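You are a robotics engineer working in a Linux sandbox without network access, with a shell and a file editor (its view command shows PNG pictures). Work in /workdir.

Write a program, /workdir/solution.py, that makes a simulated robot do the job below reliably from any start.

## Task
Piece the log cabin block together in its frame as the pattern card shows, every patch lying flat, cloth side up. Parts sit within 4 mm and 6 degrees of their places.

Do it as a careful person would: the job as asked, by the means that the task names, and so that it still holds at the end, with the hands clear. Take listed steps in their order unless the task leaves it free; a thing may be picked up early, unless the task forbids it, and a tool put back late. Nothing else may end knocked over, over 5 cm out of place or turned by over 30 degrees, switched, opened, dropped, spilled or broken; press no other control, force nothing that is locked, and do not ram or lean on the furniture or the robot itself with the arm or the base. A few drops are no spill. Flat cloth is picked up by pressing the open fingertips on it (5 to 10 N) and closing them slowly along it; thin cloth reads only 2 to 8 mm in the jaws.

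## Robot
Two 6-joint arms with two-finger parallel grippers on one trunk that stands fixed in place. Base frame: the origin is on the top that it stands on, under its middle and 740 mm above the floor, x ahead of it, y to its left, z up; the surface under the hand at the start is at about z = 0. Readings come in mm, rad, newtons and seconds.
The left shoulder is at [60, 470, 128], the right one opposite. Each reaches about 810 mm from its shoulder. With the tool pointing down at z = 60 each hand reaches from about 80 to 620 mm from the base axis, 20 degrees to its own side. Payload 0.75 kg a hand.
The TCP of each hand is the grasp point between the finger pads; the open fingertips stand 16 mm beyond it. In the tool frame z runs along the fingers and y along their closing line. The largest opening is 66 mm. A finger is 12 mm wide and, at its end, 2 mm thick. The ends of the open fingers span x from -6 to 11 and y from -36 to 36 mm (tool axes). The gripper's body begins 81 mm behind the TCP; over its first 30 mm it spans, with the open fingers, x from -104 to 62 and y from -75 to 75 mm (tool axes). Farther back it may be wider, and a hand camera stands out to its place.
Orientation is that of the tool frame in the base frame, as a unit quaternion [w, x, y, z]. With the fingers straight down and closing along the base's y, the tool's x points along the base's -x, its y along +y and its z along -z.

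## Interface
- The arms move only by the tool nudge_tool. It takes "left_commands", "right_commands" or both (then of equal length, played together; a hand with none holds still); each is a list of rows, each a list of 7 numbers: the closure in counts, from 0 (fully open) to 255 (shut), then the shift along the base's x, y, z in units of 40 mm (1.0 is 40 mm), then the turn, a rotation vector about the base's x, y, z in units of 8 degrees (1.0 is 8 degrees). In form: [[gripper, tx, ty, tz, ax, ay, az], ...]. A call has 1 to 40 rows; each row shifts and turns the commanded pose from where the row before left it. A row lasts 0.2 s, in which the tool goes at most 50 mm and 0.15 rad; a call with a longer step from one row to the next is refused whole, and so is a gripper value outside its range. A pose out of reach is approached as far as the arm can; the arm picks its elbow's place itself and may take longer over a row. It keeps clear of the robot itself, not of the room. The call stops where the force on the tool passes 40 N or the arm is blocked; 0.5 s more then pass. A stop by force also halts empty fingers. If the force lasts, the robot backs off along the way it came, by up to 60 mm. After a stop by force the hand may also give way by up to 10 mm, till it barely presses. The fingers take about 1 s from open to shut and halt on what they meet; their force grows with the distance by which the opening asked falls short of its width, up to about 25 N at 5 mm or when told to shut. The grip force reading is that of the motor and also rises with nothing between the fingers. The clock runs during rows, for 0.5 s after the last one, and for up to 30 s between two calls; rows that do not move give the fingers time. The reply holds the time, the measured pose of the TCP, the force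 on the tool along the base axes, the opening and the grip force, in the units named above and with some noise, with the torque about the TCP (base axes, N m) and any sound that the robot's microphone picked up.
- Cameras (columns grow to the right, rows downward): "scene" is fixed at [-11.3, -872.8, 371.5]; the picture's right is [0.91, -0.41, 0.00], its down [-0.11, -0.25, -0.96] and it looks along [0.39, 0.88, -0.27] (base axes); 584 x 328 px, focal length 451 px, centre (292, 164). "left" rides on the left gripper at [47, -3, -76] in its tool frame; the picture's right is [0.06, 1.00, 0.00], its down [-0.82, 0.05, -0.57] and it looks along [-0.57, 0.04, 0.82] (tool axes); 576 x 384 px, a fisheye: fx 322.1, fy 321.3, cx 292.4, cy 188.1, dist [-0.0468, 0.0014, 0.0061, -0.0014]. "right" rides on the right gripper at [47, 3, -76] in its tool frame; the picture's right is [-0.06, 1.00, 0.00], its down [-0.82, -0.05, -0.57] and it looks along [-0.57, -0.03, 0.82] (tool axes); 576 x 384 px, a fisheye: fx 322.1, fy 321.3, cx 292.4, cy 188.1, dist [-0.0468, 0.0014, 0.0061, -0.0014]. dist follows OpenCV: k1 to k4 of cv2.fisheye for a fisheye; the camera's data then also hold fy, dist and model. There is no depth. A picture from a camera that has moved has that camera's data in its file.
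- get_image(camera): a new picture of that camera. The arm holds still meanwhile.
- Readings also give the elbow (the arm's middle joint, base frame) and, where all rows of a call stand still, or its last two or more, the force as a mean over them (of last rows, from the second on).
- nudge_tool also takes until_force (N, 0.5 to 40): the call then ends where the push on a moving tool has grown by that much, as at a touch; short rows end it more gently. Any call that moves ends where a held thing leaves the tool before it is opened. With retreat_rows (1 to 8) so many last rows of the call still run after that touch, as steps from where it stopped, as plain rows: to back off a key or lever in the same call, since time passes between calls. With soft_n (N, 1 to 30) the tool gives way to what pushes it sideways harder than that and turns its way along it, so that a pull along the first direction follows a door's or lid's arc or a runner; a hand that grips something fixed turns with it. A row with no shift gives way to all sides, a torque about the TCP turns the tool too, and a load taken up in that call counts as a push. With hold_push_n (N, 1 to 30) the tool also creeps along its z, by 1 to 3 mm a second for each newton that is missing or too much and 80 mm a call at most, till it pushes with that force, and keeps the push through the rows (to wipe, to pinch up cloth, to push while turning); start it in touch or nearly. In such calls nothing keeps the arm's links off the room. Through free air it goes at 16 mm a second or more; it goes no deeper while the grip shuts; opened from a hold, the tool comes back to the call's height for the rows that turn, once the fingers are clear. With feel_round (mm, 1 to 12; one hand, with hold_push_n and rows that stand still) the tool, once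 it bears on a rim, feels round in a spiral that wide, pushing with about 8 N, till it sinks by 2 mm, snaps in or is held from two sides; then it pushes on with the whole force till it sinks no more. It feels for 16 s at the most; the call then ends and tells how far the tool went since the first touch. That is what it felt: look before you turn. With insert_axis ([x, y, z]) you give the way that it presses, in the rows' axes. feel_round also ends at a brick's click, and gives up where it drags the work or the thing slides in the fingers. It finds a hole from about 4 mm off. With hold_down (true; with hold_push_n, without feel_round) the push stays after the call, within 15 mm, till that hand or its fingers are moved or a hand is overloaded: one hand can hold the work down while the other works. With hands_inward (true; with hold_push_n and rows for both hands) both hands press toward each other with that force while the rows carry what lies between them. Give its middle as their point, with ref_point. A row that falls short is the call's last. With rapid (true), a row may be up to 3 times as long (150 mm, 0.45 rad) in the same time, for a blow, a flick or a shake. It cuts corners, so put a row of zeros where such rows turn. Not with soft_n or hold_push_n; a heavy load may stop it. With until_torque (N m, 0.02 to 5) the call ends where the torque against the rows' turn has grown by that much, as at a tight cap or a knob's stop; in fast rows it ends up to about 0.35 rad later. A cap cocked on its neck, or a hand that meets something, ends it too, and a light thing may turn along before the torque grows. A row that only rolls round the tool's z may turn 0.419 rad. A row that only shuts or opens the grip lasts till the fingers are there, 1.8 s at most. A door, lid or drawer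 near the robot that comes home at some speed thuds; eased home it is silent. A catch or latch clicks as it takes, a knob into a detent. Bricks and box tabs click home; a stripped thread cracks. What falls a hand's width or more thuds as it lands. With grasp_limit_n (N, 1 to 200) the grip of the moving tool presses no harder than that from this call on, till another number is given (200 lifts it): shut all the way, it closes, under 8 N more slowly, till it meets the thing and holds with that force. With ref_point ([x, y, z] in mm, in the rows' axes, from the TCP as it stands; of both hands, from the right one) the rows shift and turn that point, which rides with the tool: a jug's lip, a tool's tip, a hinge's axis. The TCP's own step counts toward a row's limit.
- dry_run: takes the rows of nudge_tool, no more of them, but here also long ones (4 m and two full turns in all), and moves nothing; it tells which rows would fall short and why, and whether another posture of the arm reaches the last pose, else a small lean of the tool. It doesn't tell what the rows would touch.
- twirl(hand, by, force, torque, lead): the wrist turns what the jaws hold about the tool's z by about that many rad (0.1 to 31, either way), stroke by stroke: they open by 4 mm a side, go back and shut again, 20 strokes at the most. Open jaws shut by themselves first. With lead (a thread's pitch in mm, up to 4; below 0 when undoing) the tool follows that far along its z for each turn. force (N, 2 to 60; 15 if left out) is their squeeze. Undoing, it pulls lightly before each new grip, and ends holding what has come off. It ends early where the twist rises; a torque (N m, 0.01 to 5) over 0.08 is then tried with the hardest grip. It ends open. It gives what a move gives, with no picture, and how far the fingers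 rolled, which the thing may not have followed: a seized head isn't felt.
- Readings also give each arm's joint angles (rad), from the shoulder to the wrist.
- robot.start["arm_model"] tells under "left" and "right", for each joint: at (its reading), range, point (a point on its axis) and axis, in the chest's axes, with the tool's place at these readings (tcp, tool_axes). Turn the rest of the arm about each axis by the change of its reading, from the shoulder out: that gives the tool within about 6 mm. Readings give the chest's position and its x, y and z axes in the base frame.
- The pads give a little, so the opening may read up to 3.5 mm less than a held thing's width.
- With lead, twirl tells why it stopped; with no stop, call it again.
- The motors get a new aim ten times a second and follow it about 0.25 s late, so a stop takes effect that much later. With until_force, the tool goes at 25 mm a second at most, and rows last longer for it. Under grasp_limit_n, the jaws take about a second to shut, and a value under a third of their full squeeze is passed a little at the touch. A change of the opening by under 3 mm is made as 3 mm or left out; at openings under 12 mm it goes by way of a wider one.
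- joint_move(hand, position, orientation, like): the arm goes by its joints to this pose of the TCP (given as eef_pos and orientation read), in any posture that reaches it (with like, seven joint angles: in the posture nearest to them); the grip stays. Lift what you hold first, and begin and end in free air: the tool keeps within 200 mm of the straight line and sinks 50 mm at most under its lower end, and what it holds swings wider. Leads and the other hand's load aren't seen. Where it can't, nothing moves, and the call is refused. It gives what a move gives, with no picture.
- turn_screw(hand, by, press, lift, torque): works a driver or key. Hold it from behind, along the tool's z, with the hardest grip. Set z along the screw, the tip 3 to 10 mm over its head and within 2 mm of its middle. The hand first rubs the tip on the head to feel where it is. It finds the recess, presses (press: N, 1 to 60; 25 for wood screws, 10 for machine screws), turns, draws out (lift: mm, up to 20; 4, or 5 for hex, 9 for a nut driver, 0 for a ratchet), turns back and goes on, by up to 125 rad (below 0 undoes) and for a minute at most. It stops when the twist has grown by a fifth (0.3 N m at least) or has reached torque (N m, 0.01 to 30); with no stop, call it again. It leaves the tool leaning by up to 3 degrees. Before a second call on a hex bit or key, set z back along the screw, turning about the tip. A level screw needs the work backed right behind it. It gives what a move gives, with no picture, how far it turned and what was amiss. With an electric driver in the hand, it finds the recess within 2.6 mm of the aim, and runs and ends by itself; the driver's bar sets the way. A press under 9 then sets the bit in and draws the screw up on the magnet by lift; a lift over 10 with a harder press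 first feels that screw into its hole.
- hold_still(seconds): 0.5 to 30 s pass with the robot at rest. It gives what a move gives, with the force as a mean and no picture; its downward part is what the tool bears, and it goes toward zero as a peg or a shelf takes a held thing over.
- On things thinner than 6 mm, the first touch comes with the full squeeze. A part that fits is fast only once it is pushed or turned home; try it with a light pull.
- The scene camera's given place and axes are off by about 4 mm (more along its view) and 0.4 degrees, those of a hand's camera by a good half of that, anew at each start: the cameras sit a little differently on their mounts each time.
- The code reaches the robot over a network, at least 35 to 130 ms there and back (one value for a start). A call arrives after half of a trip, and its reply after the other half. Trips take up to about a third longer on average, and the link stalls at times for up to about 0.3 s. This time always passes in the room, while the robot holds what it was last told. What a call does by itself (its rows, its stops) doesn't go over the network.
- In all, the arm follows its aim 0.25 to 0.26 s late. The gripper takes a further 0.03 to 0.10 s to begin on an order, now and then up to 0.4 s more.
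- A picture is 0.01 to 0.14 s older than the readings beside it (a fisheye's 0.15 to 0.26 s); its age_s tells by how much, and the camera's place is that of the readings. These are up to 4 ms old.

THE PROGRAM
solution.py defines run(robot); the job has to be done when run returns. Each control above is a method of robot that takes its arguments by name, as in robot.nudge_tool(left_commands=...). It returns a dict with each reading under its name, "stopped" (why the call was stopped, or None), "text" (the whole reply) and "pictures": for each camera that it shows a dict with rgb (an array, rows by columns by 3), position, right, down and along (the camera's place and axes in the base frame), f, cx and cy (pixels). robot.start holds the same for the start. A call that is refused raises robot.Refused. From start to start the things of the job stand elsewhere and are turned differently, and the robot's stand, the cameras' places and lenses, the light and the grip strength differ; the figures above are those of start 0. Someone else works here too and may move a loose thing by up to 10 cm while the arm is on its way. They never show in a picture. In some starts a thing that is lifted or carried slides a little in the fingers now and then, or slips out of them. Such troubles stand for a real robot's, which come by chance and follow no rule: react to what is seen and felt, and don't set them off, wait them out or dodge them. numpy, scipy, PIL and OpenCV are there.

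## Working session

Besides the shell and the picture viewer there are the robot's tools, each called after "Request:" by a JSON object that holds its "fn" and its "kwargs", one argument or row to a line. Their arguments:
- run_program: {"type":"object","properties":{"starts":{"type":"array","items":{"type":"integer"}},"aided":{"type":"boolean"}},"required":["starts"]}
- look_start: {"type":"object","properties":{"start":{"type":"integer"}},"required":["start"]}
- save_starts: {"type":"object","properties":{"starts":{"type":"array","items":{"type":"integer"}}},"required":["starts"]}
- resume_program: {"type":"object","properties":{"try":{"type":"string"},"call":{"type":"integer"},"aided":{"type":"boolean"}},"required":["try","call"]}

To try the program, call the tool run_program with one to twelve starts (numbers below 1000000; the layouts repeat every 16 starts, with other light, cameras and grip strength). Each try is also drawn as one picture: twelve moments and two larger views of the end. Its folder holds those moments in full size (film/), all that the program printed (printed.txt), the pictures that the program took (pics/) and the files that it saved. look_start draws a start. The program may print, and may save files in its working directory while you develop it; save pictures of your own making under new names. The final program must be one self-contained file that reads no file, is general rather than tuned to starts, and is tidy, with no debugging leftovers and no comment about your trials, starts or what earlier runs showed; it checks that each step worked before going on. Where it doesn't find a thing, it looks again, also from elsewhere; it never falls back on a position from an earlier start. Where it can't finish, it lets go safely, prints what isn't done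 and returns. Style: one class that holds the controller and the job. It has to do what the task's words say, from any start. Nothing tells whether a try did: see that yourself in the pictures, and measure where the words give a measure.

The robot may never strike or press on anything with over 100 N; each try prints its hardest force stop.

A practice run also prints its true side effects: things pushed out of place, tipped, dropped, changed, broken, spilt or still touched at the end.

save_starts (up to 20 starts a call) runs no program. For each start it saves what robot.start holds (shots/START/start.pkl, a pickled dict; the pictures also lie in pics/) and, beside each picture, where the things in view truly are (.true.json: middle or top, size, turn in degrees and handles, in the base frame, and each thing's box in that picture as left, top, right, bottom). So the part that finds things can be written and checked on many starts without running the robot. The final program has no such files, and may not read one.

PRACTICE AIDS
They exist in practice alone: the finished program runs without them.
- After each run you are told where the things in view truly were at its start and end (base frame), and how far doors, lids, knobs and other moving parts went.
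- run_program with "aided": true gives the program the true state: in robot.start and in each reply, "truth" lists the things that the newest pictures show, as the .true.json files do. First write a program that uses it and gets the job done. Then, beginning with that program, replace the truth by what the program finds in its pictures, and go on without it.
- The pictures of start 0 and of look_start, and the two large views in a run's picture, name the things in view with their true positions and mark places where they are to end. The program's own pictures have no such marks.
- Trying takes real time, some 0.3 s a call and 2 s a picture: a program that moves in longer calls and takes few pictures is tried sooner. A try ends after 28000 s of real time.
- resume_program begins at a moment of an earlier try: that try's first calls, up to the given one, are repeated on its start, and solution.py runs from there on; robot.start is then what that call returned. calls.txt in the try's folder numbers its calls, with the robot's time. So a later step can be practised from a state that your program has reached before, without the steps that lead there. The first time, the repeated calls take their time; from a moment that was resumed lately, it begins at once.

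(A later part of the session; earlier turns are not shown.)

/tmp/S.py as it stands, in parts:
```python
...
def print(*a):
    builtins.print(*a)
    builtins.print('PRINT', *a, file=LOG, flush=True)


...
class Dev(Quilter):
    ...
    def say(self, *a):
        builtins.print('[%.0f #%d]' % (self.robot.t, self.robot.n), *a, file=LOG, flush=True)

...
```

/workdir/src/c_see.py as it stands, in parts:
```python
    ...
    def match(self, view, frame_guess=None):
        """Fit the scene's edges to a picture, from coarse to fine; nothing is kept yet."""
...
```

```bash
cd /workdir; cat > dev/key.sh <<'EOF'
#!/bin/sh
# key lines of a log: key.sh 017_start2 [from-call [to-call]]
python3 - "$@" <<'P'
import sys,re
a=sys.argv[1:]; lo=int(a[1]) if len(a)>1 else 0; hi=int(a[2]) if len(a)>2 else 1e9
n=0; trials=[]; last=None; rep=0
for l in open(f'/workdir/runs/{a[0]}/say.txt'):
    l=l.rstrip(); m=re.match(r'\[\d+ #(\d+)\]',l)
    if m: n=int(m.group(1))
    if not lo<=n<=hi: continue
    if '  trial' in l: trials.append((float(l.split('-> ')[1].split()[0]),l)); continue
    if re.search(r'  travel|  settle|  glide| match |  guesses|  sight|BELIED|WATCH|FOUND|  card| END ',l): continue
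    if trials:
        trials.sort(); print(trials[0][1].split('] ',1)[1]); other=[t for t in trials if t[1].split('trial')[1][:9]!=trials[0][1].split('trial')[1][:9]]
        if other: print(other[0][1].split('] ',1)[1])
        trials=[]
    l=re.sub(r"np.float64|array|'name': '[a-z ]*', |'size': \[[^\]]*\], |, 'foot.*| err \[.*",'',l); l=re.sub(r'\.0\b','',l); l=re.sub(r'(?<=\d)\.(?=[ \]])','',l); l=re.sub(' +',' ',l)[:150]
    if l==last or l.startswith('STOP') and False: rep+=1; continue
    last=l; print(l)
P
EOF
chmod +x dev/key.sh; dev/key.sh 017_start2 160 | cut -c1-140
```

```text
[526 #167] IDENTIFY black [360 251 15] 0
  trial T cloth 0.16 -> 0.20 [352. 251.   9.] tilt 9 78986888878 gap -1 bel 0.0
  trial   wood  1.05 -> 0.82 [277.  26.  18.] tilt 5 57970160496 gap -5 bel 0.0
[570 #177] MEASURED black cloth est [351.8 250.3 9 ] yaw 89.6 tilt 0.1 | true [354, 251, 9] -91 tilt 0
[570 #177] ==== black left cost 0 lay lean 0 [ 4 0 16.7] 46 [275 4 17] 0.3s
[602 #201] MEASURED black cloth est [274.1 4.8 17.4] yaw -89.9 tilt 0 off [-1 1] | true [275, 5, 17] -90 tilt 0
[602 #201] ==== brown right cost 3 set_down lean 0 [ 4 0 16.7] 46 [159 60 9] 1.4s
[634 #219] MEASURED brown cloth est [157.7 61.9 9 ] yaw 90.2 tilt 0 | true [159, 63, 9] -90 tilt 0
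[634 #219] ==== brown left cost 0 lay lean 0 [ 4 0 16.7] 46 [373 88 17] 0.5s
[678 #248] MEASURED brown cloth est [373 88.8 17.3] yaw 0.2 tilt 0 off [0 0.8] | true [374, 89, 17] 0 tilt 0
[678 #248] ==== beige left cost 1.3 lay lean -15 [ 7.93 0 15.65] 46 [443 -10 17] 0.3s
[695 #257] DROP beige [345 130 67] roll -0
PRINT dropped beige
[696 #258] IDENTIFY beige [345 130 67] 0
  trial T cloth 0.72 -> 0.34 [340. 134.  25.] tilt 13 98889878788 gap 1 bel 0.0
  trial   side  0.70 -> 0.61 [300.  12.  24.] tilt 11 78955788586 gap -5 bel 0.3
[748 #270] MEASURED beige cloth est [340 134.7 26 ] yaw 40.2 tilt 14.9 | true [342, 135, 26] 40 tilt 16
[748 #270] ==== beige left cost 1.3 lay lean -15 [ 7.93 0 15.65] 46 [443 -10 17] 0.3s
[787 #297] MEASURED beige cloth est [444.4 -8.4 17.2] yaw 90.1 tilt 0 off [1.3 1.7] | true [446, -7, 17] 90 tilt 0
[787 #297] ==== orange right cost 0 lay lean 0 [ 4 0 16.7] 46 [359 -80 17] 0.3s
[830 #325] MEASURED orange cloth est [359.4 -80.7 17.2] yaw -0 tilt 0 off [ 0.1 -0.5] | true [361, -79, 17] 180 tilt 0
[830 #325] ==== purple left cost 0 lay lean 0 [ 4 0 16.7] 46 [303 4 17] 0.3s
[852 #335] DROP purple [282 198 65] roll 1
PRINT dropped purple
[853 #336] IDENTIFY purple [282 198 65] 0
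  trial T wood  0.50 -> 0.30 [283. 204.   7.] tilt 5 789888888888 gap -4 bel 0.0
  trial   wood  0.93 -> 0.85 [317.  17.  23.] tilt 7 7798120 gap -3 bel 0.3
[892 #346] MEASURED purple wood est [283.1 204.7 8.9] yaw 20.8 tilt 0 | true [285, 206, 9] -159 tilt 180
[892 #346] ==== ROLL purple wood ('left', (1), ([350., 251., 16]), (-60)) 0.8s
[923 #364] IDENTIFY purple [341 246 16] 0
  trial T wood  0.49 -> 0.31 [357. 257.   7.] tilt 9 858888898688 gap -3 bel 0.0
  trial   wood  1.13 -> 1.02 [345.  28.  26.] tilt 24 505600 gap 2 bel 0.0
[962 #374] MEASURED purple wood est [357.4 257.5 9 ] yaw -59.3 tilt 0 | true [360, 258, 9] 120 tilt 180
[962 #374] ==== ROLL purple wood ('left', (0.1), ([350., 251., 16]), (-60)) 0.8s
[989 #392] IDENTIFY purple [341 246 16] 0
  trial T side  0.23 -> 0.47 [341. 250.  15.] tilt 3 786878898288 gap 0 bel 0.7
  trial   wood  0.90 -> 0.74 [324. 239.   6.] tilt 8 80778476441 gap -5 bel 0.0
[1032 #402] MEASURED purple side est [340.9 249 13.5] yaw -59.5 tilt 0.1 | true [341, 249, 14] 120 tilt 90
[1032 #402] ==== ROLL purple side ('left', (0.1), ([350., 251., 15]), (-60)) 0.9s
[1058 #419] IDENTIFY purple [341 246 15] 0
  trial T cloth 0.19 -> 0.23 [346. 249.  10.] tilt 4 699983987989 gap 0 bel 0.0
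  trial   wood  1.08 -> 0.79 [345.  22.  22.] tilt 10 06868524 gap 3 bel 0.0
[1100 #429] MEASURED purple cloth est [345.7 248.8 9 ] yaw -60 tilt 0 | true [348, 249, 9] 120 tilt 0
[1100 #429] ==== purple left cost 0 lay lean 0 [ 4 0 16.7] 46 [303 4 17] 0.3s
[1132 #453] MEASURED purple cloth est [302.6 2.4 17.4] yaw -89.8 tilt 0 off [-0.6 -1.3] | true [304, 4, 17] 90 tilt 0
[1132 #453] ==== blue left cost 0 lay lean 0 [ 4 0 16.7] 46 [373 60 17] 0.3s
PRINT the blue patch is not where it was
[1136 #455] IDENTIFY blue [216 227 9] 0
  trial T cloth 0.22 -> 0.23 [205. 223.  10.] tilt 1 869898895898 gap 1 bel 0.0
  trial T side  0.59 -> 0.84 [204. 225.   7.] tilt 22 078868885787 gap -7 bel 1.0
[1177 #465] MEASURED blue cloth est [204.7 223.6 9 ] yaw 11.9 tilt 0 | true [207, 225, 9] 12 tilt 0
[1177 #465] ==== blue left cost 0 lay lean 0 [ 4 0 16.7] 46 [373 60 17] 0.3s
[1213 #488] MEASURED blue cloth est [372.4 61.4 17.3] yaw 0.2 tilt 0 off [-0.6 1.5] | true [374, 63, 17] 0 tilt 0
[1213 #488] ==== white right cost 0.4 lay lean -5 [ 5.35 0 16.47] 46 [415 -10 17] 0.4s
[1258 #513] MEASURED white cloth est [416.9 -9.2 17.3] yaw -89.8 tilt 0 off [1.6 0.8] | true [419, -8, 17] 90 tilt 0
[1258 #513] ==== pink left cost 1.5 lay lean -15 [ 7.93 0 15.65] 46 [359 -52 17] 0.2s
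[1302 #541] MEASURED pink cloth est [360.8 -53 17.2] yaw 179.7 tilt 0 off [ 1.5 -0.9] | true [362, -52, 17] 0 tilt 0
[1302 #541] ==== teal right cost 0 lay lean 0 [ 4 0 16.7] 46 [331 4 17] 0.3s
[1345 #569] MEASURED teal cloth est [329 3.1 17.3] yaw 90.4 tilt 0 off [-2.2 -0.7] | true [330, 4, 17] 90 tilt 0
[1345 #569] ==== green right cost 1.1 lay lean -10 [ 6.67 0 16.11] 46 [373 32 17] 0.2s
[1362 #578] DROP green [ 449 -182 69] roll -4
PRINT dropped green
[1364 #579] IDENTIFY green [ 449 -182 69] 0
  trial T cloth 0.16 -> 0.22 [ 452. -180.   11.] tilt 5 787968897888 gap 0 bel 0.0
  trial   wood  0.71 -> 0.61 [389. -15.  25.] tilt 11 8848888062 gap 5 bel 0.0
[1412 #590] MEASURED green cloth est [ 451.6 -180 9 ] yaw 137.5 tilt 0 | true [453, -179, 9] 137 tilt 0
[1412 #590] ==== green right cost 1 lay lean -10 [ 6.67 0 16.11] 46 [373 32 17] 0.2s
[1453 #615] MEASURED green cloth est [372.7 33.4 17.3] yaw -177.9 tilt 0 off [-0.5 1.5] | true [374, 35, 17] 2 tilt 0
[1453 #615] ==== yellow left cost 0.3 lay lean -5 [ 5.35 0 16.47] 46 [387 -10 17] 0.2s
[1498 #640] MEASURED yellow cloth est [389.2 -10.4 17.3] yaw 90.4 tilt 0 off [ 2 -0.3] | true [391, -9, 17] -90 tilt 0
[1498 #640] ==== cream right cost 0 lay lean 0 [ 4 0 16.7] 46 [359 -24 17] 0.1s
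[1518 #650] DROP cream [348 -54 71] roll 26
PRINT dropped cream
[1520 #651] IDENTIFY cream [348 -54 71] 0
  trial T cloth 0.30 -> 0.26 [339. -54.  36.] tilt 7 868987896988 gap -0 bel 0.0
  trial   side  0.44 -> 0.88 [256. -68.  31.] tilt 34 76306 gap -6 bel 0.3
[1569 #661] MEASURED cream cloth est [339.4 -54.1 35.3] yaw 79.1 tilt 0 | true [341, -53, 35] 170 tilt 0
[1569 #661] ==== cream right cost 0 lay lean 0 [ 4 0 16.7] 46 [359 -24 17] 0.2s
[1606 #688] MEASURED cream cloth est [358.5 -25.4 17.3] yaw 90.2 tilt 0 off [-0.8 -1.2] | true [360, -24, 17] -180 tilt 0
[1606 #688] ==== red left cost 0 lay lean 0 [ 4 0 16.7] 46 [359 4 17] 0.1s
[1628 #699] DROP red [362 80 65] roll -0
PRINT dropped red
[1630 #700] IDENTIFY red [362 80 65] 0
  trial T cloth 0.09 -> 0.24 [367.  84.  36.] tilt 3 868888485888 gap -0 bel 0.0
  trial T side  0.58 -> 0.88 [367.  87.  32.] tilt 10 398828880888 gap -8 bel 1.0
[1671 #710] MEASURED red cloth est [367.4 83.8 35.2] yaw 6.8 tilt 0 | true [369, 85, 35] 7 tilt 0
[1671 #710] DRAG brown [371.92 88.74 26.17] [ 4.36 -0.86]
[1693 #724] MEASURED brown cloth est [373.4 88.1 17.9] yaw -0.1 tilt 3.4 off [0.5 0.1] | true [375, 88, 17] 0 tilt 0
[1693 #724] ==== brown no plan
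[1693 #724] DRAG brown [373.41 87.54 26.86] [1.54 0.09]
[1722 #739] MEASURED brown cloth est [374.2 87.2 18.6] yaw 0.5 tilt 2.2 off [ 1.2 -0.7] | true [376, 87, 17] 0 tilt 0
[1722 #739] DRAG brown [374.11 86.9 27.62] [0.58 0.77]
[1749 #754] MEASURED brown cloth est [374.2 87.2 19.8] yaw 0.8 tilt 8.3 off [ 1.3 -0.7] | true [376, 87, 17] 0 tilt 0
[1749 #754] ==== brown no plan
[1749 #754] DRAG brown [374.09 85.94 28.67] [0.84 1.72]
[1773 #768] MEASURED brown cloth est [373.8 87.2 17.6] yaw 0.5 tilt 3.4 off [ 0.9 -0.7] | true [376, 87, 17] 0 tilt 0
[1773 #768] DRAG brown [373.76 86.7 26.6 ] [1.12 0.97]
[1801 #784] MEASURED brown cloth est [374.6 87.1 17.6] yaw -0.2 tilt 2.7 off [ 1.7 -0.8] | true [376, 87, 17] 0 tilt 0
[1801 #784] ==== brown no plan
[1801 #784] DRAG brown [374.72 86.73 26.56] [1.29 1.13]
[1822 #797] MEASURED brown cloth est [373.9 87.2 16.9] yaw 0.2 tilt 3.8 off [ 1 -0.8] | true [376, 87, 17] 0 tilt 0
[1822 #797] DRAG brown [373.94 86.59 25.88] [1.24 1.1 ]
[1848 #811] MEASURED brown cloth est [374.3 87.6 18.7] yaw 0.5 tilt 5.2 off [ 1.4 -0.4] | true [376, 87, 17] 0 tilt 0
[1848 #811] ==== brown no plan
[1848 #811] DRAG brown [374.18 86.74 27.71] [0.63 0.97]
[1876 #825] MEASURED brown cloth est [374 87.3 17.3] yaw 0.3 tilt 6.3 off [ 1.1 -0.7] | true [376, 87, 17] 0 tilt 0
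[1876 #825] DRAG brown [374.03 86.3 26.25] [1.19 1.42]
[1899 #840] MEASURED brown cloth est [373.8 86.6 17.2] yaw 0.5 tilt 3.4 off [ 1 -1.4] | true [376, 87, 17] 0 tilt 0
[1899 #840] ==== brown no plan
[1899 #840] DRAG brown [373.8 86.12 26.2 ] [1.23 1.6 ]
[1928 #856] MEASURED brown cloth est [374.2 86.8 17.2] yaw 0.1 tilt 2.2 off [ 1.4 -1.3] | true [376, 87, 17] 0 tilt 0
[1928 #856] DRAG brown [374.33 86.42 26.19] [1.37 1.41]
[1949 #869] MEASURED brown cloth est [374 87.1 17.6] yaw 0.2 tilt 4.5 off [ 1.2 -1 ] | true [376, 87, 17] 0 tilt 0
[1949 #869] ==== brown no plan
[1949 #869] DRAG brown [374.03 86.38 26.54] [1.03 1.35]
[1976 #883] MEASURED brown cloth est [374.3 87.7 18.6] yaw 0.4 tilt 4.8 off [ 1.5 -0.4] | true [376, 87, 17] 0 tilt 0
[1976 #883] DRAG brown [374.2 86.92 27.6 ] [0.49 0.83]
[2003 #898] MEASURED brown cloth est [374.1 87.4 17.9] yaw 0.2 tilt 6.2 off [ 1.3 -0.7] | true [376, 87, 17] 0 tilt 0
[2003 #898] ==== brown no plan
[2003 #898] DRAG brown [374.14 86.38 26.88] [0.92 1.37]
[2026 #911] MEASURED brown cloth est [373.9 86.8 17.1] yaw 0.3 tilt 2.1 off [ 1.1 -1.2] | true [376, 87, 17] 0 tilt 0
[2026 #911] DRAG brown [373.91 86.46 26.08] [1.1 1.28]
[2051 #925] MEASURED brown cloth est [373.6 86.6 16.9] yaw 0.1 tilt 1.5 off [ 0.8 -1.5] | true [376, 87, 17] 0 tilt 0
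[2051 #925] ==== brown no plan
[2051 #925] DRAG brown [373.56 86.34 25.85] [1.54 1.42]
[2074 #938] MEASURED brown cloth est [374.2 86.7 16.5] yaw 0.3 tilt 4 off [ 1.4 -1.4] | true [376, 87, 17] 0 tilt 0
[2074 #938] DRAG brown [374.29 86.06 25.46] [1.18 1.74]
[2099 #952] MEASURED brown cloth est [374.3 87.4 18.3] yaw 0.4 tilt 4.9 off [ 1.5 -0.7] | true [376, 87, 17] 0 tilt 0
[2099 #952] ==== brown no plan
[2099 #952] DRAG brown [374.22 86.62 27.23] [0.62 1.14]
[2127 #966] MEASURED brown cloth est [374 87.1 17.7] yaw 0.4 tilt 6.3 off [ 1.2 -1 ] | true [376, 87, 17] 0 tilt 0
[2127 #966] DRAG brown [374.06 86.08 26.63] [1 1.68]
[2150 #980] MEASURED brown cloth est [373.8 86.8 17.1] yaw 0.2 tilt 1.8 off [ 1 -1.2] | true [376, 87, 17] 0 tilt 0
[2150 #980] ==== brown no plan
[2150 #980] DRAG brown [373.79 86.54 26.13] [1.04 1.23]
[2176 #994] MEASURED brown cloth est [374 86.9 16.8] yaw 0.1 tilt 3.7 off [ 1.2 -1.2] | true [376, 87, 17] 0 tilt 0
[2176 #994] DRAG brown [374.07 86.3 25.82] [1.2 1.49]
[2197 #1007] MEASURED brown cloth est [374.3 86.8 16.7] yaw 0.2 tilt 5 off [ 1.5 -1.2] | true [376, 87, 17] 0 tilt 0
[2197 #1007] ==== brown no plan
[2197 #1007] DRAG brown [374.43 86.07 25.71] [0.97 1.74]
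[2224 #1021] MEASURED brown cloth est [374.1 87.4 17.7] yaw 0.4 tilt 4.6 off [ 1.3 -0.6] | true [376, 87, 17] 0 tilt 0
[2224 #1021] ==== red left cost 0 lay lean 0 [ 4 0 16.7] 46 [359 4 17] 0.1s
PRINT the red patch is not where it was
[2227 #1023] IDENTIFY red [368 82 35] 0
  trial T cloth 0.20 -> 0.33 [386.  51.  35.] tilt 2 784728888786 gap -1 bel 0.0
  trial   wood  0.97 -> 1.01 [288. -89.  35.] tilt 25 7233062 gap -2 bel 0.3
[2270 #1033] MEASURED red cloth est [385.7 51.1 35.6] yaw 13.7 tilt 0 | true [387, 52, 35] 13 tilt 0
[2270 #1033] ==== blue no plan
[2270 #1033] DRAG blue [375.01 58.3 26.66] [-5.66 1.84]
[2294 #1047] MEASURED blue cloth est [374.6 57.5 17.1] yaw 0.4 tilt 1.1 off [ 1.7 -2.5] | true [376, 58, 17] 0 tilt 0
[2294 #1047] DRAG blue [374.47 57.56 26.08] [-6.23 4.99]
[2316 #1060] MEASURED blue cloth est [371.2 61.2 17.4] yaw 1.1 tilt 0.1 off [-1.7 1.1] | true [373, 61, 17] 1 tilt 0
[2316 #1060] ==== blue no plan
[2316 #1060] DRAG blue [371.21 61.16 26.42] [-1.4 -1.24]
[2341 #1074] MEASURED blue cloth est [373.8 56.7 17.6] yaw 0.5 tilt 2.4 off [ 0.9 -3.3] | true [376, 58, 17] 1 tilt 0
[2341 #1074] DRAG blue [373.72 57.08 26.6 ] [-3.74 7.55]
[2371 #1091] MEASURED blue cloth est [374.9 57.2 17.7] yaw 0.8 tilt 0.6 off [ 1.9 -2.9] | true [377, 58, 17] 1 tilt 0
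[2371 #1091] ==== blue no plan
[2371 #1091] DRAG blue [374.78 57.21 26.75] [-6.53 5.39]
[2398 #1105] MEASURED blue cloth est [371.1 60.8 17.1] yaw 0.6 tilt 1.2 off [-1.8 0.7] | true [373, 61, 17] 0 tilt 0
[2398 #1105] DRAG blue [371.1 60.6 26.07] [-0.16 -0.84]
[2420 #1118] MEASURED blue cloth est [371.6 59.3 17.1] yaw 0.8 tilt 0.2 off [-1.3 -0.7] | true [373, 60, 17] 1 tilt 0
[2420 #1118] ==== blue no plan
[2420 #1118] DRAG blue [371.68 59.31 26.11] [1.52 3.29]
[2446 #1132] MEASURED blue cloth est [372.2 61.5 17.3] yaw 0.8 tilt 1.2 off [-0.7 1.4] | true [374, 62, 17] 0 tilt 0
[2446 #1132] DRAG blue [372.23 61.32 26.28] [-1.02 -1.52]
[2468 #1147] MEASURED blue cloth est [372.2 60.6 17.2] yaw 0.7 tilt 0.1 off [-0.8 0.5] | true [374, 61, 17] 1 tilt 0
[2468 #1147] ==== blue no plan
[2468 #1147] DRAG blue [372.17 60.57 26.21] [-3.12 -0.18]
[2495 #1161] MEASURED blue cloth est [370.5 59.9 17.1] yaw 0.8 tilt 1 off [-2.4 -0.2] | true [372, 61, 17] 1 tilt 0
[2495 #1161] DRAG blue [370.55 59.73 26.12] [0.55 0.05]
[2522 #1175] MEASURED blue cloth est [371.1 59.5 16.9] yaw 0.8 tilt 0.5 off [-1.8 -0.5] | true [373, 60, 17] 1 tilt 0
[2522 #1175] ==== blue no plan
[2522 #1175] DRAG blue [371.13 59.45 25.89] [0.26 0.39]
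[2544 #1188] MEASURED blue cloth est [371.6 59.1 17.1] yaw 0.9 tilt 0.4 off [-1.4 -1 ] | true [373, 59, 17] 1 tilt 0
[2544 #1188] DRAG blue [371.63 59.03 26.12] [1.34 2.12]
[2569 #1202] MEASURED blue cloth est [371.7 60.2 17.3] yaw 0.5 tilt 1 off [-1.3 0.1] | true [374, 60, 17] 0 tilt 0
[2569 #1202] ==== blue no plan
[2569 #1202] DRAG blue [371.7 60.05 26.26] [-0.43 -0.24]
[2591 #1215] MEASURED blue cloth est [371.8 59.6 17.1] yaw 0.5 tilt 0 off [-1.1 -0.4] | true [374, 60, 17] 0 tilt 0
[2591 #1215] DRAG blue [371.8 59.62 26.14] [-3.4 3.54]
[2612 #1227] MEASURED blue cloth est [370.1 62 17.4] yaw 0.5 tilt 0 off [-2.9 1.9] | true [372, 63, 17] 0 tilt 0
[2612 #1227] DRAG blue [370.05 61.96 26.39] [0.69 0.29]
[2628 #1238] MEASURED blue cloth est [370.4 61.3 17.4] yaw 0.4 tilt 0 off [-2.5 1.2] | true [372, 62, 17] 0 tilt 0
[2628 #1238] DRAG blue [370.45 61.28 26.38] [ 1.93 -0.9 ]
[2654 #1252] MEASURED blue cloth est [372.8 58.7 17.5] yaw 0.5 tilt 2 off [-0.2 -1.3] | true [375, 59, 17] 0 tilt 0
[2654 #1252] ==== blue no plan
[2654 #1252] DRAG blue [372.77 58.43 26.47] [-2.01 1.33]
[2677 #1265] MEASURED blue cloth est [371.7 59.7 16.9] yaw 0.5 tilt 1.7 off [-1.3 -0.4] | true [373, 60, 17] 0 tilt 0
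[2677 #1265] DRAG blue [371.72 59.41 25.87] [-0.52 0.4 ]
[2703 #1279] MEASURED blue cloth est [372.1 58.9 17.1] yaw 0.5 tilt 1.2 off [-0.8 -1.2] | true [374, 59, 17] 0 tilt 0
[2703 #1279] ==== blue no plan
[2703 #1279] DRAG blue [372.16 58.72 26.13] [-0.97 1.09]
[2730 #1293] MEASURED blue cloth est [371.6 59.7 17.1] yaw 0.4 tilt 0.6 off [-1.3 -0.4] | true [374, 60, 17] 0 tilt 0
[2730 #1293] DRAG blue [371.64 59.59 26.06] [-0.99 0.18]
[2752 #1306] MEASURED blue cloth est [371.7 59.6 17.3] yaw 0.5 tilt 0.2 off [-1.3 -0.5] | true [374, 60, 17] 0 tilt 0
[2752 #1306] ==== blue no plan
[2752 #1306] DRAG blue [371.7 59.54 26.25] [-0.1 0.39]
[2778 #1320] MEASURED blue cloth est [371.9 59.6 17.2] yaw 0.4 tilt 1.8 off [-1.1 -0.5] | true [374, 60, 17] 0 tilt 0
[2778 #1320] ==== red left cost 0 lay lean 0 [ 4 0 16.7] 46 [359 4 17] 0.1s
PRINT the red patch is not where it was
[2781 #1322] IDENTIFY red [385 51 36] 0
  trial T cloth 0.16 -> 0.33 [402.  24.  36.] tilt 5 888677748458 gap -0 bel 0.0
  trial   wood  0.74 -> 1.01 [360.   4.  10.] tilt 18 7673747776 gap -10 bel 1.0
[2818 #1331] MEASURED red cloth est [401 24.1 35 ] yaw 26.1 tilt 0 | true [403, 24, 35] 25 tilt 0
[2818 #1331] ==== red left cost 0.1 lay lean 5 [ 2.62 0 17.16] 46 [359 4 17] 0.1s
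[2844 #1351] MEASURED red cloth est [359.7 2.8 17.4] yaw -90.1 tilt 0 off [ 0.5 -1.2] | true [362, 3, 17] 0 tilt 0
[2844 #1351] DRAG teal [329.06 0.84 26.26] [0.41 2.61]
[2862 #1362] MEASURED teal cloth est [329.7 2.6 17.4] yaw 90.3 tilt 0 off [-1.6 -1.3] | true [331, 3, 17] 90 tilt 0
[2862 #1362] DRAG yellow [390.35 -12.45 26.06] [-1.2 1.2]
[2879 #1373] MEASURED yellow cloth est [389.4 -12.1 17.4] yaw 90.3 tilt 0 off [ 2 -2.2] | true [391, -12, 17] -90 tilt 0
[2889 #1377] DRAG green [375.99 30.01 26.14] [-2.89 1.65]
[2906 #1388] MEASURED green cloth est [373.9 31.6 17.4] yaw 180 tilt 0 off [ 0.8 -0.5] | true [376, 33, 17] 0 tilt 0
[2906 #1388] DRAG yellow [389.73 -12.25 26.31] [-0.58 2.3 ]
[2924 #1399] MEASURED yellow cloth est [389.1 -11.4 17.4] yaw 90.2 tilt 0 off [ 1.8 -1.6] | true [391, -11, 17] -90 tilt 0
PRINT The block is pieced together.
```

```bash
cd /workdir; dev/key.sh 017_start3 40 | grep -v -e 'lay lean' | cut -c1-140 | awk '!/cannot reach/ || c++<4' | head -90
```

```text
[105 #45] IDENTIFY orange [ 333 -378 9] 0
  trial T cloth 0.40 -> 0.26 [ 334. -377.    9.] tilt 0 888888888788 gap -0 bel 0.0
  trial   wood  1.20 -> 0.87 [ 334. -351.    9.] tilt 2 307756174462 gap -2 bel 0.0
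[152 #56] MEASURED orange cloth est [ 333.6 -376.6 9 ] yaw 176.7 tilt 0 | true [334, -378, 9] 177 tilt 0
[152 #56] IDENTIFY blue [154 288 9] 0
  trial T cloth 0.15 -> 0.28 [150. 288.  10.] tilt 3 688883888838 gap 0 bel 0.0
  trial T side  0.68 -> 0.97 [155. 288.   6.] tilt 3 608575887528 gap -8 bel 1.0
[202 #67] MEASURED blue cloth est [150.8 287.1 9 ] yaw 99.1 tilt 0.1 | true [150, 286, 9] 99 tilt 0
[202 #67] IDENTIFY pink [137 -46 9] 0
  trial T cloth 0.66 -> 0.43 [158.  54.   8.] tilt 3 8899888888 gap -2 bel 0.3
  trial   wood  0.85 -> 0.79 [278. -30.  17.] tilt 17 67806420581 gap -3 bel 0.0
[243 #77] MEASURED pink cloth est [158 54 9] yaw 83.7 tilt 0 | true [158, 53, 9] 84 tilt 0
[243 #77] IDENTIFY teal [ 515 -242 9] 0
  trial T cloth 0.14 -> 0.35 [ 516. -240.    9.] tilt 2 882858757488 gap -1 bel 0.0
  trial   wood  0.93 -> 0.77 [425. -55.  22.] tilt 8 083455650874 gap 0 bel 0.0
[295 #88] MEASURED teal cloth est [ 516.2 -240.6 9 ] yaw 92.2 tilt 0 | true [516, -241, 9] 92 tilt 0
[338 #116] MEASURED black cloth est [275.4 6.7 17.2] yaw -90.1 tilt 0 off [-1.1 0.8] | true [275, 5, 17] -90 tilt 0
[338 #116] ==== brown right cost 3.1 set_down lean 0 [ 4 0 16.7] 46 [320 0 17] 1.4s
[374 #136] MEASURED brown cloth est [320.7 -0.6 17.2] yaw 90.2 tilt 0 | true [320, -2, 17] -90 tilt 0
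[397 #146] DROP brown [351 47 67] roll -0
PRINT dropped brown
[398 #147] IDENTIFY brown [351 47 67] 0
  trial T cloth 0.38 -> 0.33 [354.  46.  23.] tilt 5 78988395789 gap 1 bel 0.0
  trial   wood  0.59 -> 0.56 [435.   8.  18.] tilt 8 919875387480 gap -1 bel 0.0
[448 #159] MEASURED brown cloth est [354.8 45.3 23.5] yaw 125.9 tilt 6.5 | true [354, 44, 23] -54 tilt 4
[484 #188] MEASURED brown cloth est [372.6 90.6 17.1] yaw 0.1 tilt 0 off [-2 0.8] | true [372, 90, 17] 0 tilt 0
[522 #211] MEASURED beige cloth est [445.7 -8.4 17.3] yaw 89.9 tilt 0 off [ 1.2 -0 ] | true [445, -9, 17] 90 tilt 0
[543 #223] DROP orange [ 352 -173 76] roll 18
PRINT dropped orange
[544 #224] IDENTIFY orange [ 352 -173 76] 0
  trial T cloth 0.66 -> 0.40 [ 354. -168.    8.] tilt 2 888788878687 gap -1 bel 0.0
  trial   wood  0.86 -> 0.71 [320. -28.  23.] tilt 11 47775504374 gap 2 bel 0.0
[588 #234] MEASURED orange cloth est [ 353.6 -168.4 9 ] yaw 164.7 tilt 0 | true [354, -169, 9] 165 tilt 0
[624 #261] MEASURED orange cloth est [360.4 -79.6 17.3] yaw 0.1 tilt 0 off [-0.1 -1.4] | true [361, -80, 17] -180 tilt 0
STOP stopped in row 7 (left hand): the held thing left the tool; the commanded pose is now the measured one
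PRINT the purple patch slipped out of the fingers
[646 #271] IDENTIFY purple [374 337 82] 0
  trial T cloth 0.25 -> 0.26 [356. 377.  10.] tilt 6 688868887788 gap -1 bel 0.0
  trial   wood  1.21 -> 0.84 [318.  19.  20.] tilt 6 81950498 gap -6 bel 0.0
[689 #281] MEASURED purple cloth est [355.6 376.4 9 ] yaw 87.5 tilt 0 | true [355, 376, 9] -92 tilt 0
[722 #306] MEASURED purple cloth est [303.3 6.1 17.2] yaw -90.1 tilt 0 off [-1.3 0.2] | true [303, 5, 17] -90 tilt 0
[740 #315] DROP blue [354 81 65] roll -0
PRINT dropped blue
[741 #316] IDENTIFY blue [354 81 65] 0
  trial T cloth 0.22 -> 0.33 [356.  86.  36.] tilt 7 867848888774 gap -1 bel 0.0
  trial   wood  0.75 -> 0.76 [336.   9.  14.] tilt 7 7656217764 gap -8 bel 0.0
[784 #326] MEASURED blue cloth est [356 85.1 35 ] yaw 168.8 tilt 0.1 off [-18.8 23.2] | true [356, 84, 35] 169 tilt 0
[784 #326] DRAG brown [372.78 91.22 25.99] [5.08 3.2 ]
[817 #342] MEASURED brown unknown {'centre': [375, 88, 17], 'yaw': 0, 'tilt': 0
PRINT the brown patch is not where it should be
[817 #342] IDENTIFY brown [377 91 24] 0
  trial   cloth 1.32 -> 1.04 [376. 111.  24.] tilt 4 271273206 gap -4 bel 0.0
  trial   wood  1.05 -> 1.14 [419.  28.  28.] tilt 16 508730060 gap 0 bel 0.7
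[909 #370] IDENTIFY brown [377 91 24] 1
  trial   cloth 0.93 -> 0.81 [384. 101.  27.] tilt 5 4443483218 gap -1 bel 0.0
  trial   side  1.35 -> 0.95 [466.  -8.  28.] tilt 2 58721762173 gap -5 bel 0.0
[957 #380] IDENTIFY brown [439 -55 35] 1
  trial   wood  1.06 -> 0.83 [384.   4.  23.] tilt 8 64666527602 gap -0 bel 0.0
  trial   cloth 1.27 -> 1.02 [ 377. -103.   27.] tilt 1 8181861081 gap -1 bel 0.3
[1028 #397] IDENTIFY brown [439 20 35] 1
  trial   side  1.06 -> 0.91 [467. -13.  34.] tilt 5 48731743030 gap -2 bel 0.0
  trial   wood  0.91 -> 0.97 [419.  23.  18.] tilt 9 50834073532 gap -4 bel 0.3
[1091 #412] IDENTIFY brown [378 26 35] 1
  trial   wood  1.09 -> 0.90 [386.  17.  31.] tilt 5 517843362476 gap 7 bel 0.0
  trial   side  1.21 -> 1.00 [462. -11.  31.] tilt 2 675017536743 gap -10 bel 0.0
PRINT the brown patch is not found
[1117 #419] IDENTIFY brown [377 91 24] 0
  trial   wood  0.97 -> 1.09 [387.  26.  36.] tilt 7 431154010 gap -5 bel 0.0
  trial   side  1.16 -> 1.37 [374. 102.  36.] tilt 1 07482667475 gap -22 bel 0.7
[1228 #447] IDENTIFY brown [377 91 24] 1
  trial   side  1.31 -> 1.13 [460.  -5.  23.] tilt 32 47826773670 gap -18 bel 0.0
  trial   wood  1.18 -> 1.21 [422.  33.  40.] tilt 9 5174715410 gap 6 bel 0.7
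[1277 #457] IDENTIFY brown [437 -57 35] 1
  trial   wood  0.87 -> 0.87 [418. -25.  25.] tilt 3 53826406537 gap -3 bel 0.3
  trial   cloth 1.19 -> 1.06 [472.  12.  22.] tilt 4 387016113871 gap -9 bel 0.0
[1324 #467] IDENTIFY brown [347 -25 26] 1
  trial   wood  0.85 -> 0.83 [335. -22.  29.] tilt 6 55864118437 gap 2 bel 0.3
  trial   side  1.36 -> 1.76 [381.  93.  30.] tilt 6 55812550756 gap -31 bel 1.0
[1371 #477] IDENTIFY brown [245 -27 26] 1
  trial   side  1.21 -> 0.97 [247.  -4.  31.] tilt 2 767475024000 gap -1 bel 0.0
  trial   cloth 1.36 -> 1.12 [253. -20.  21.] tilt 8 2883285603 gap -13 bel 0.0
[1421 #486] IDENTIFY brown [424 26 26] 1
  trial   side  1.06 -> 0.93 [465. -14.  38.] tilt 7 587317010721 gap 3 bel 0.0
  trial   wood  0.93 -> 0.99 [388.   5.  24.] tilt 3 544021340 gap -2 bel 0.0
[1485 #501] IDENTIFY brown [378 20 35] 1
  trial   side  1.13 -> 0.88 [459. -14.  37.] tilt 5 647314015476 gap -3 bel 0.0
  trial   wood  0.97 -> 0.94 [424.  19.  15.] tilt 9 40754075185 gap -8 bel 0.0
PRINT the brown patch is not found
[1511 #508] IDENTIFY brown [377 91 24] 0
  trial   wood  1.21 -> 1.11 [406.  40.  24.] tilt 10 34783063047 gap -3 bel 0.7
```

```bash
cd /workdir; dev/key.sh 017_start3 600 | grep -v -e trial -e 'IDENTIFY brown' | cut -c1-140 | awk '!/cannot reach/ || c++<4' | head -60; grep -n -m1 -B22 'cannot reach' runs/017_start3/say.txt | cut -c1-200
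```

```text
[1949 #607] MEASURED blue wood est [338.1 8.8 15.1] yaw 89.4 tilt 22 | true [361, 78, 35] 168 tilt 0
[1949 #607] ==== ROLL blue wood None 0.9s
[1949 #607] DRAG blue [334.73 9.11 23.45] [ 6 10.39]
[1975 #620] MEASURED blue wood est [339.5 14.6 19.5] yaw 85.5 tilt 26.3 | true [361, 78, 35] 168 tilt 0
[1975 #620] ==== ROLL blue wood None 0.9s
[1975 #620] DRAG blue [336.04 16.52 27.55] [10.39 6 ]
[2008 #635] MEASURED blue unknown {'centre': [361, 78, 35], 'yaw': 168, 'tilt': 0
PRINT the blue patch is not where it should be
[2008 #635] IDENTIFY blue [348 20 22] 0
[2045 #643] IDENTIFY blue [383 -11 17] 0
[2098 #657] MEASURED blue unknown {'centre': [361, 78, 35], 'yaw': 168, 'tilt': 0
PRINT the blue patch is not where it should be
[2129 #668] IDENTIFY blue [368 88 17] 0
[2188 #683] IDENTIFY blue [373 75 17] 0
[2245 #697] MEASURED blue unknown {'centre': [361, 78, 35], 'yaw': 168, 'tilt': 0
PRINT the blue patch is not where it should be
[2245 #697] IDENTIFY blue [340 9 19] 1
[2294 #707] IDENTIFY blue [417 -18 26] 1
[2348 #720] MEASURED blue unknown {'centre': [361, 78, 35], 'yaw': 168, 'tilt': 0
PRINT the blue patch is not where it should be
[2358 #724] IDENTIFY blue [334 -14 26] 1
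[2419 #737] IDENTIFY blue [420 2 17] 1
[2482 #751] MEASURED blue wood est [418.5 -2.1 32.6] yaw 93.5 tilt 14.5 | true [361, 78, 35] 168 tilt 0
[2482 #751] ==== ROLL blue wood ('right', (0.7), ([ 350., -188., 16]), (30)) 0.9s
PRINT the blue patch is not where it was
[2494 #754] IDENTIFY blue [419 -2 33] 0
[2555 #772] IDENTIFY blue [363 84 26] 0
[2614 #787] IDENTIFY blue [372 76 17] 0
[2668 #801] MEASURED blue unknown {'centre': [361, 78, 35], 'yaw': 168, 'tilt': 0
PRINT the blue patch is not where it should be
[2668 #801] IDENTIFY blue [340 9 19] 1
[2715 #813] MEASURED blue wood est [331.3 -6.3 13.7] yaw 89.9 tilt 30.8 | true [361, 78, 35] 168 tilt 0
[2715 #813] ==== ROLL blue wood ('left', (8.6), ([300., 251., 16]), (-60)) 0.7s
PRINT the blue patch is not where it was
[2724 #818] IDENTIFY blue [330 -7 14] 0
[2764 #826] IDENTIFY blue [383 -8 17] 0
[2825 #843] IDENTIFY blue [367 87 17] 0
[2877 #856] MEASURED blue cloth est [362.1 78.7 35 ] yaw 168.3 tilt 2.7 off [-12.8 17 ] | true [361, 78, 35] 168 tilt 0
[2877 #856] ==== blue left cost 0 lay lean 0 [ 4 0 16.7] 46 [375 62 17] 0.3s
PRINT the blue patch is not where it was
[2882 #860] IDENTIFY blue [362 79 35] 0
[2918 #868] IDENTIFY blue [382 -7 17] 0
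[2968 #882] MEASURED blue unknown {'centre': [361, 78, 35], 'yaw': 168, 'tilt': 0
PRINT the blue patch is not where it should be
[2997 #893] IDENTIFY blue [369 85 17] 0
[3049 #906] MEASURED blue cloth est [362.3 78.8 35.2] yaw 168.2 tilt 3 off [-12.7 17.1] | true [361, 78, 35] 168 tilt 0
[3049 #906] ==== blue left cost 0 lay lean 0 [ 4 0 16.7] 46 [375 62 17] 0.3s
[3083 #935] MEASURED blue cloth est [373.7 60.9 17.3] yaw -0.6 tilt 0 off [-1.2 -0.8] | true [373, 61, 17] 179 tilt 0
[3083 #935] ==== white right cost 0.5 lay lean -10 [ 6.67 0 16.11] 46 [417 -8 17] 0.3s
[3128 #961] MEASURED white cloth est [418.3 -8.8 17.4] yaw -90.3 tilt 0 off [ 1.4 -0.5] | true [418, -9, 17] 90 tilt 0
[3128 #961] ==== pink right cost 0 lay lean 0 [ 4 0 16.7] 46 [361 -50 17] 0.4s
[3162 #985] MEASURED pink cloth est [360.7 -52.1 17.4] yaw -0.1 tilt 0 off [-0.2 -1.8] | true [360, -52, 17] 0 tilt 0
[3162 #985] ==== teal right cost 5.2 lay lean 0 [28 0 16.7] 46 [333 6 17] 0.8s
[3202 #1010] MEASURED teal cloth est [330.3 4.2 17.3] yaw -90.1 tilt 0 off [-2.6 -1.5] | true [330, 4, 17] 90 tilt 0
[3202 #1010] ==== green right cost 5.5 lay lean -5 [ 5.35 0 16.47] 46 [375 34 17] 0.8s
PRINT the right hand does not get down to [ 619 -317 26]
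[3225 #1023] MEASURED green cloth est [ 616.8 -312.2 9 ] yaw 121.2 tilt 0 | true [616, -313, 9] -59 tilt 0
[3225 #1023] ==== green right cost 5.7 lay lean -5 [ 5.35 0 16.47] 46 [375 34 17] 0.7s
PRINT the right arm cannot reach [649 -49 85]
PRINT the right arm cannot reach [627 -35 83]
2389-[3202 #1010] MEASURED teal cloth est [330.3   4.2  17.3] yaw -90.1 tilt 0.0 off [-2.6 -1.5] | true [330.0, 4.0, 17.0] 90.0 tilt 0 err [0.3 0.2 0.3]
2390-[3202 #1010] ==== green right cost 5.5 lay lean -5 [ 5.35  0.   16.47] 46.0 [375.  34.  17.] 0.8s
2391-[3207 #1011]   travel r [ 564. -317.   91.] err [ 2.5 -1.6  0.2] [-5. -3. -0.]
2392-[3207 #1012] match r dcam [ 0.   0.2 -0. ] [ 1.  1. -0.] sh59 cre:-86- gre:8582
2393-[3211 #1013]   travel r [ 615. -318.   54.] err [-0.5  0.3  0.3] [ 3. -5.  2.]
2394-[3211 #1014] match r dcam [ 0.4 -0.  -0.7] [ 1.  1. -0.] sh67 gre:6884
2395-[3213 #1015]   settle True (1.0 0.6 0.2|-2)
2396-[3216 #1018]   settle False (-2.0 -0.7 -5.1|0) (0.4 -0.2 2.3|2) (0.4 0.6 2.5|2)
2397-[3217 #1019]   settle False (-0.2 -0.3 2.1|0)
2398-PRINT the right hand does not get down to [ 619. -317.   26.]
2399-[3219 #1021] match r dcam [-0.  0.  0.] [0. 0. 0.] sh80 gre:6988
2400-[3225 #1022]   travel r [ 610. -348.  116.] err [0.6 0.6 2.5] [ 0. -3. -2.]
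2401-[3225 #1023] match r dcam [-0.3  0.   0.1] [-0.  0.  0.] sh71 gre:9659
2402-[3225 #1023] MEASURED green cloth est [ 616.8 -312.2    9. ] yaw 121.2 tilt 0.0 | true [616.0, -313.0, 9.0] -59.0 tilt 0 err [ 0.8  0.8 -0. ]
2403-[3225 #1023] ==== green right cost 5.7 lay lean -5 [ 5.35  0.   16.47] 46.0 [375.  34.  17.] 0.7s
2404-[3231 #1024]   travel r [ 561. -315.   91.] err [0.6 0.9 0.3] [ 6. -6.  1.]
2405-[3231 #1025] match r dcam [-0.1  0.1  0. ] [1. 1. 0.] sh59 cre:-86- gre:8483
2406-[3234 #1026]   travel r [ 616. -318.   54.] err [-0.1  0.4  0.2] [-2. -2.  4.]
2407-[3234 #1027] match r dcam [ 0.2 -0.1 -0.7] [ 1.  1. -0.] sh69 gre:6884
2408-[3236 #1028]   settle True (1.4 1.1 0.5|-3)
2409-[3240 #1031]   settle False (-0.3 0.1 3.3|1) (-2.5 0.1 -5.7|-0) (-0.7 -0.7 -1.1|1)
2410-[3240 #1031]   settle True 
2411:PRINT the right arm cannot reach [649. -49.  85.]
```

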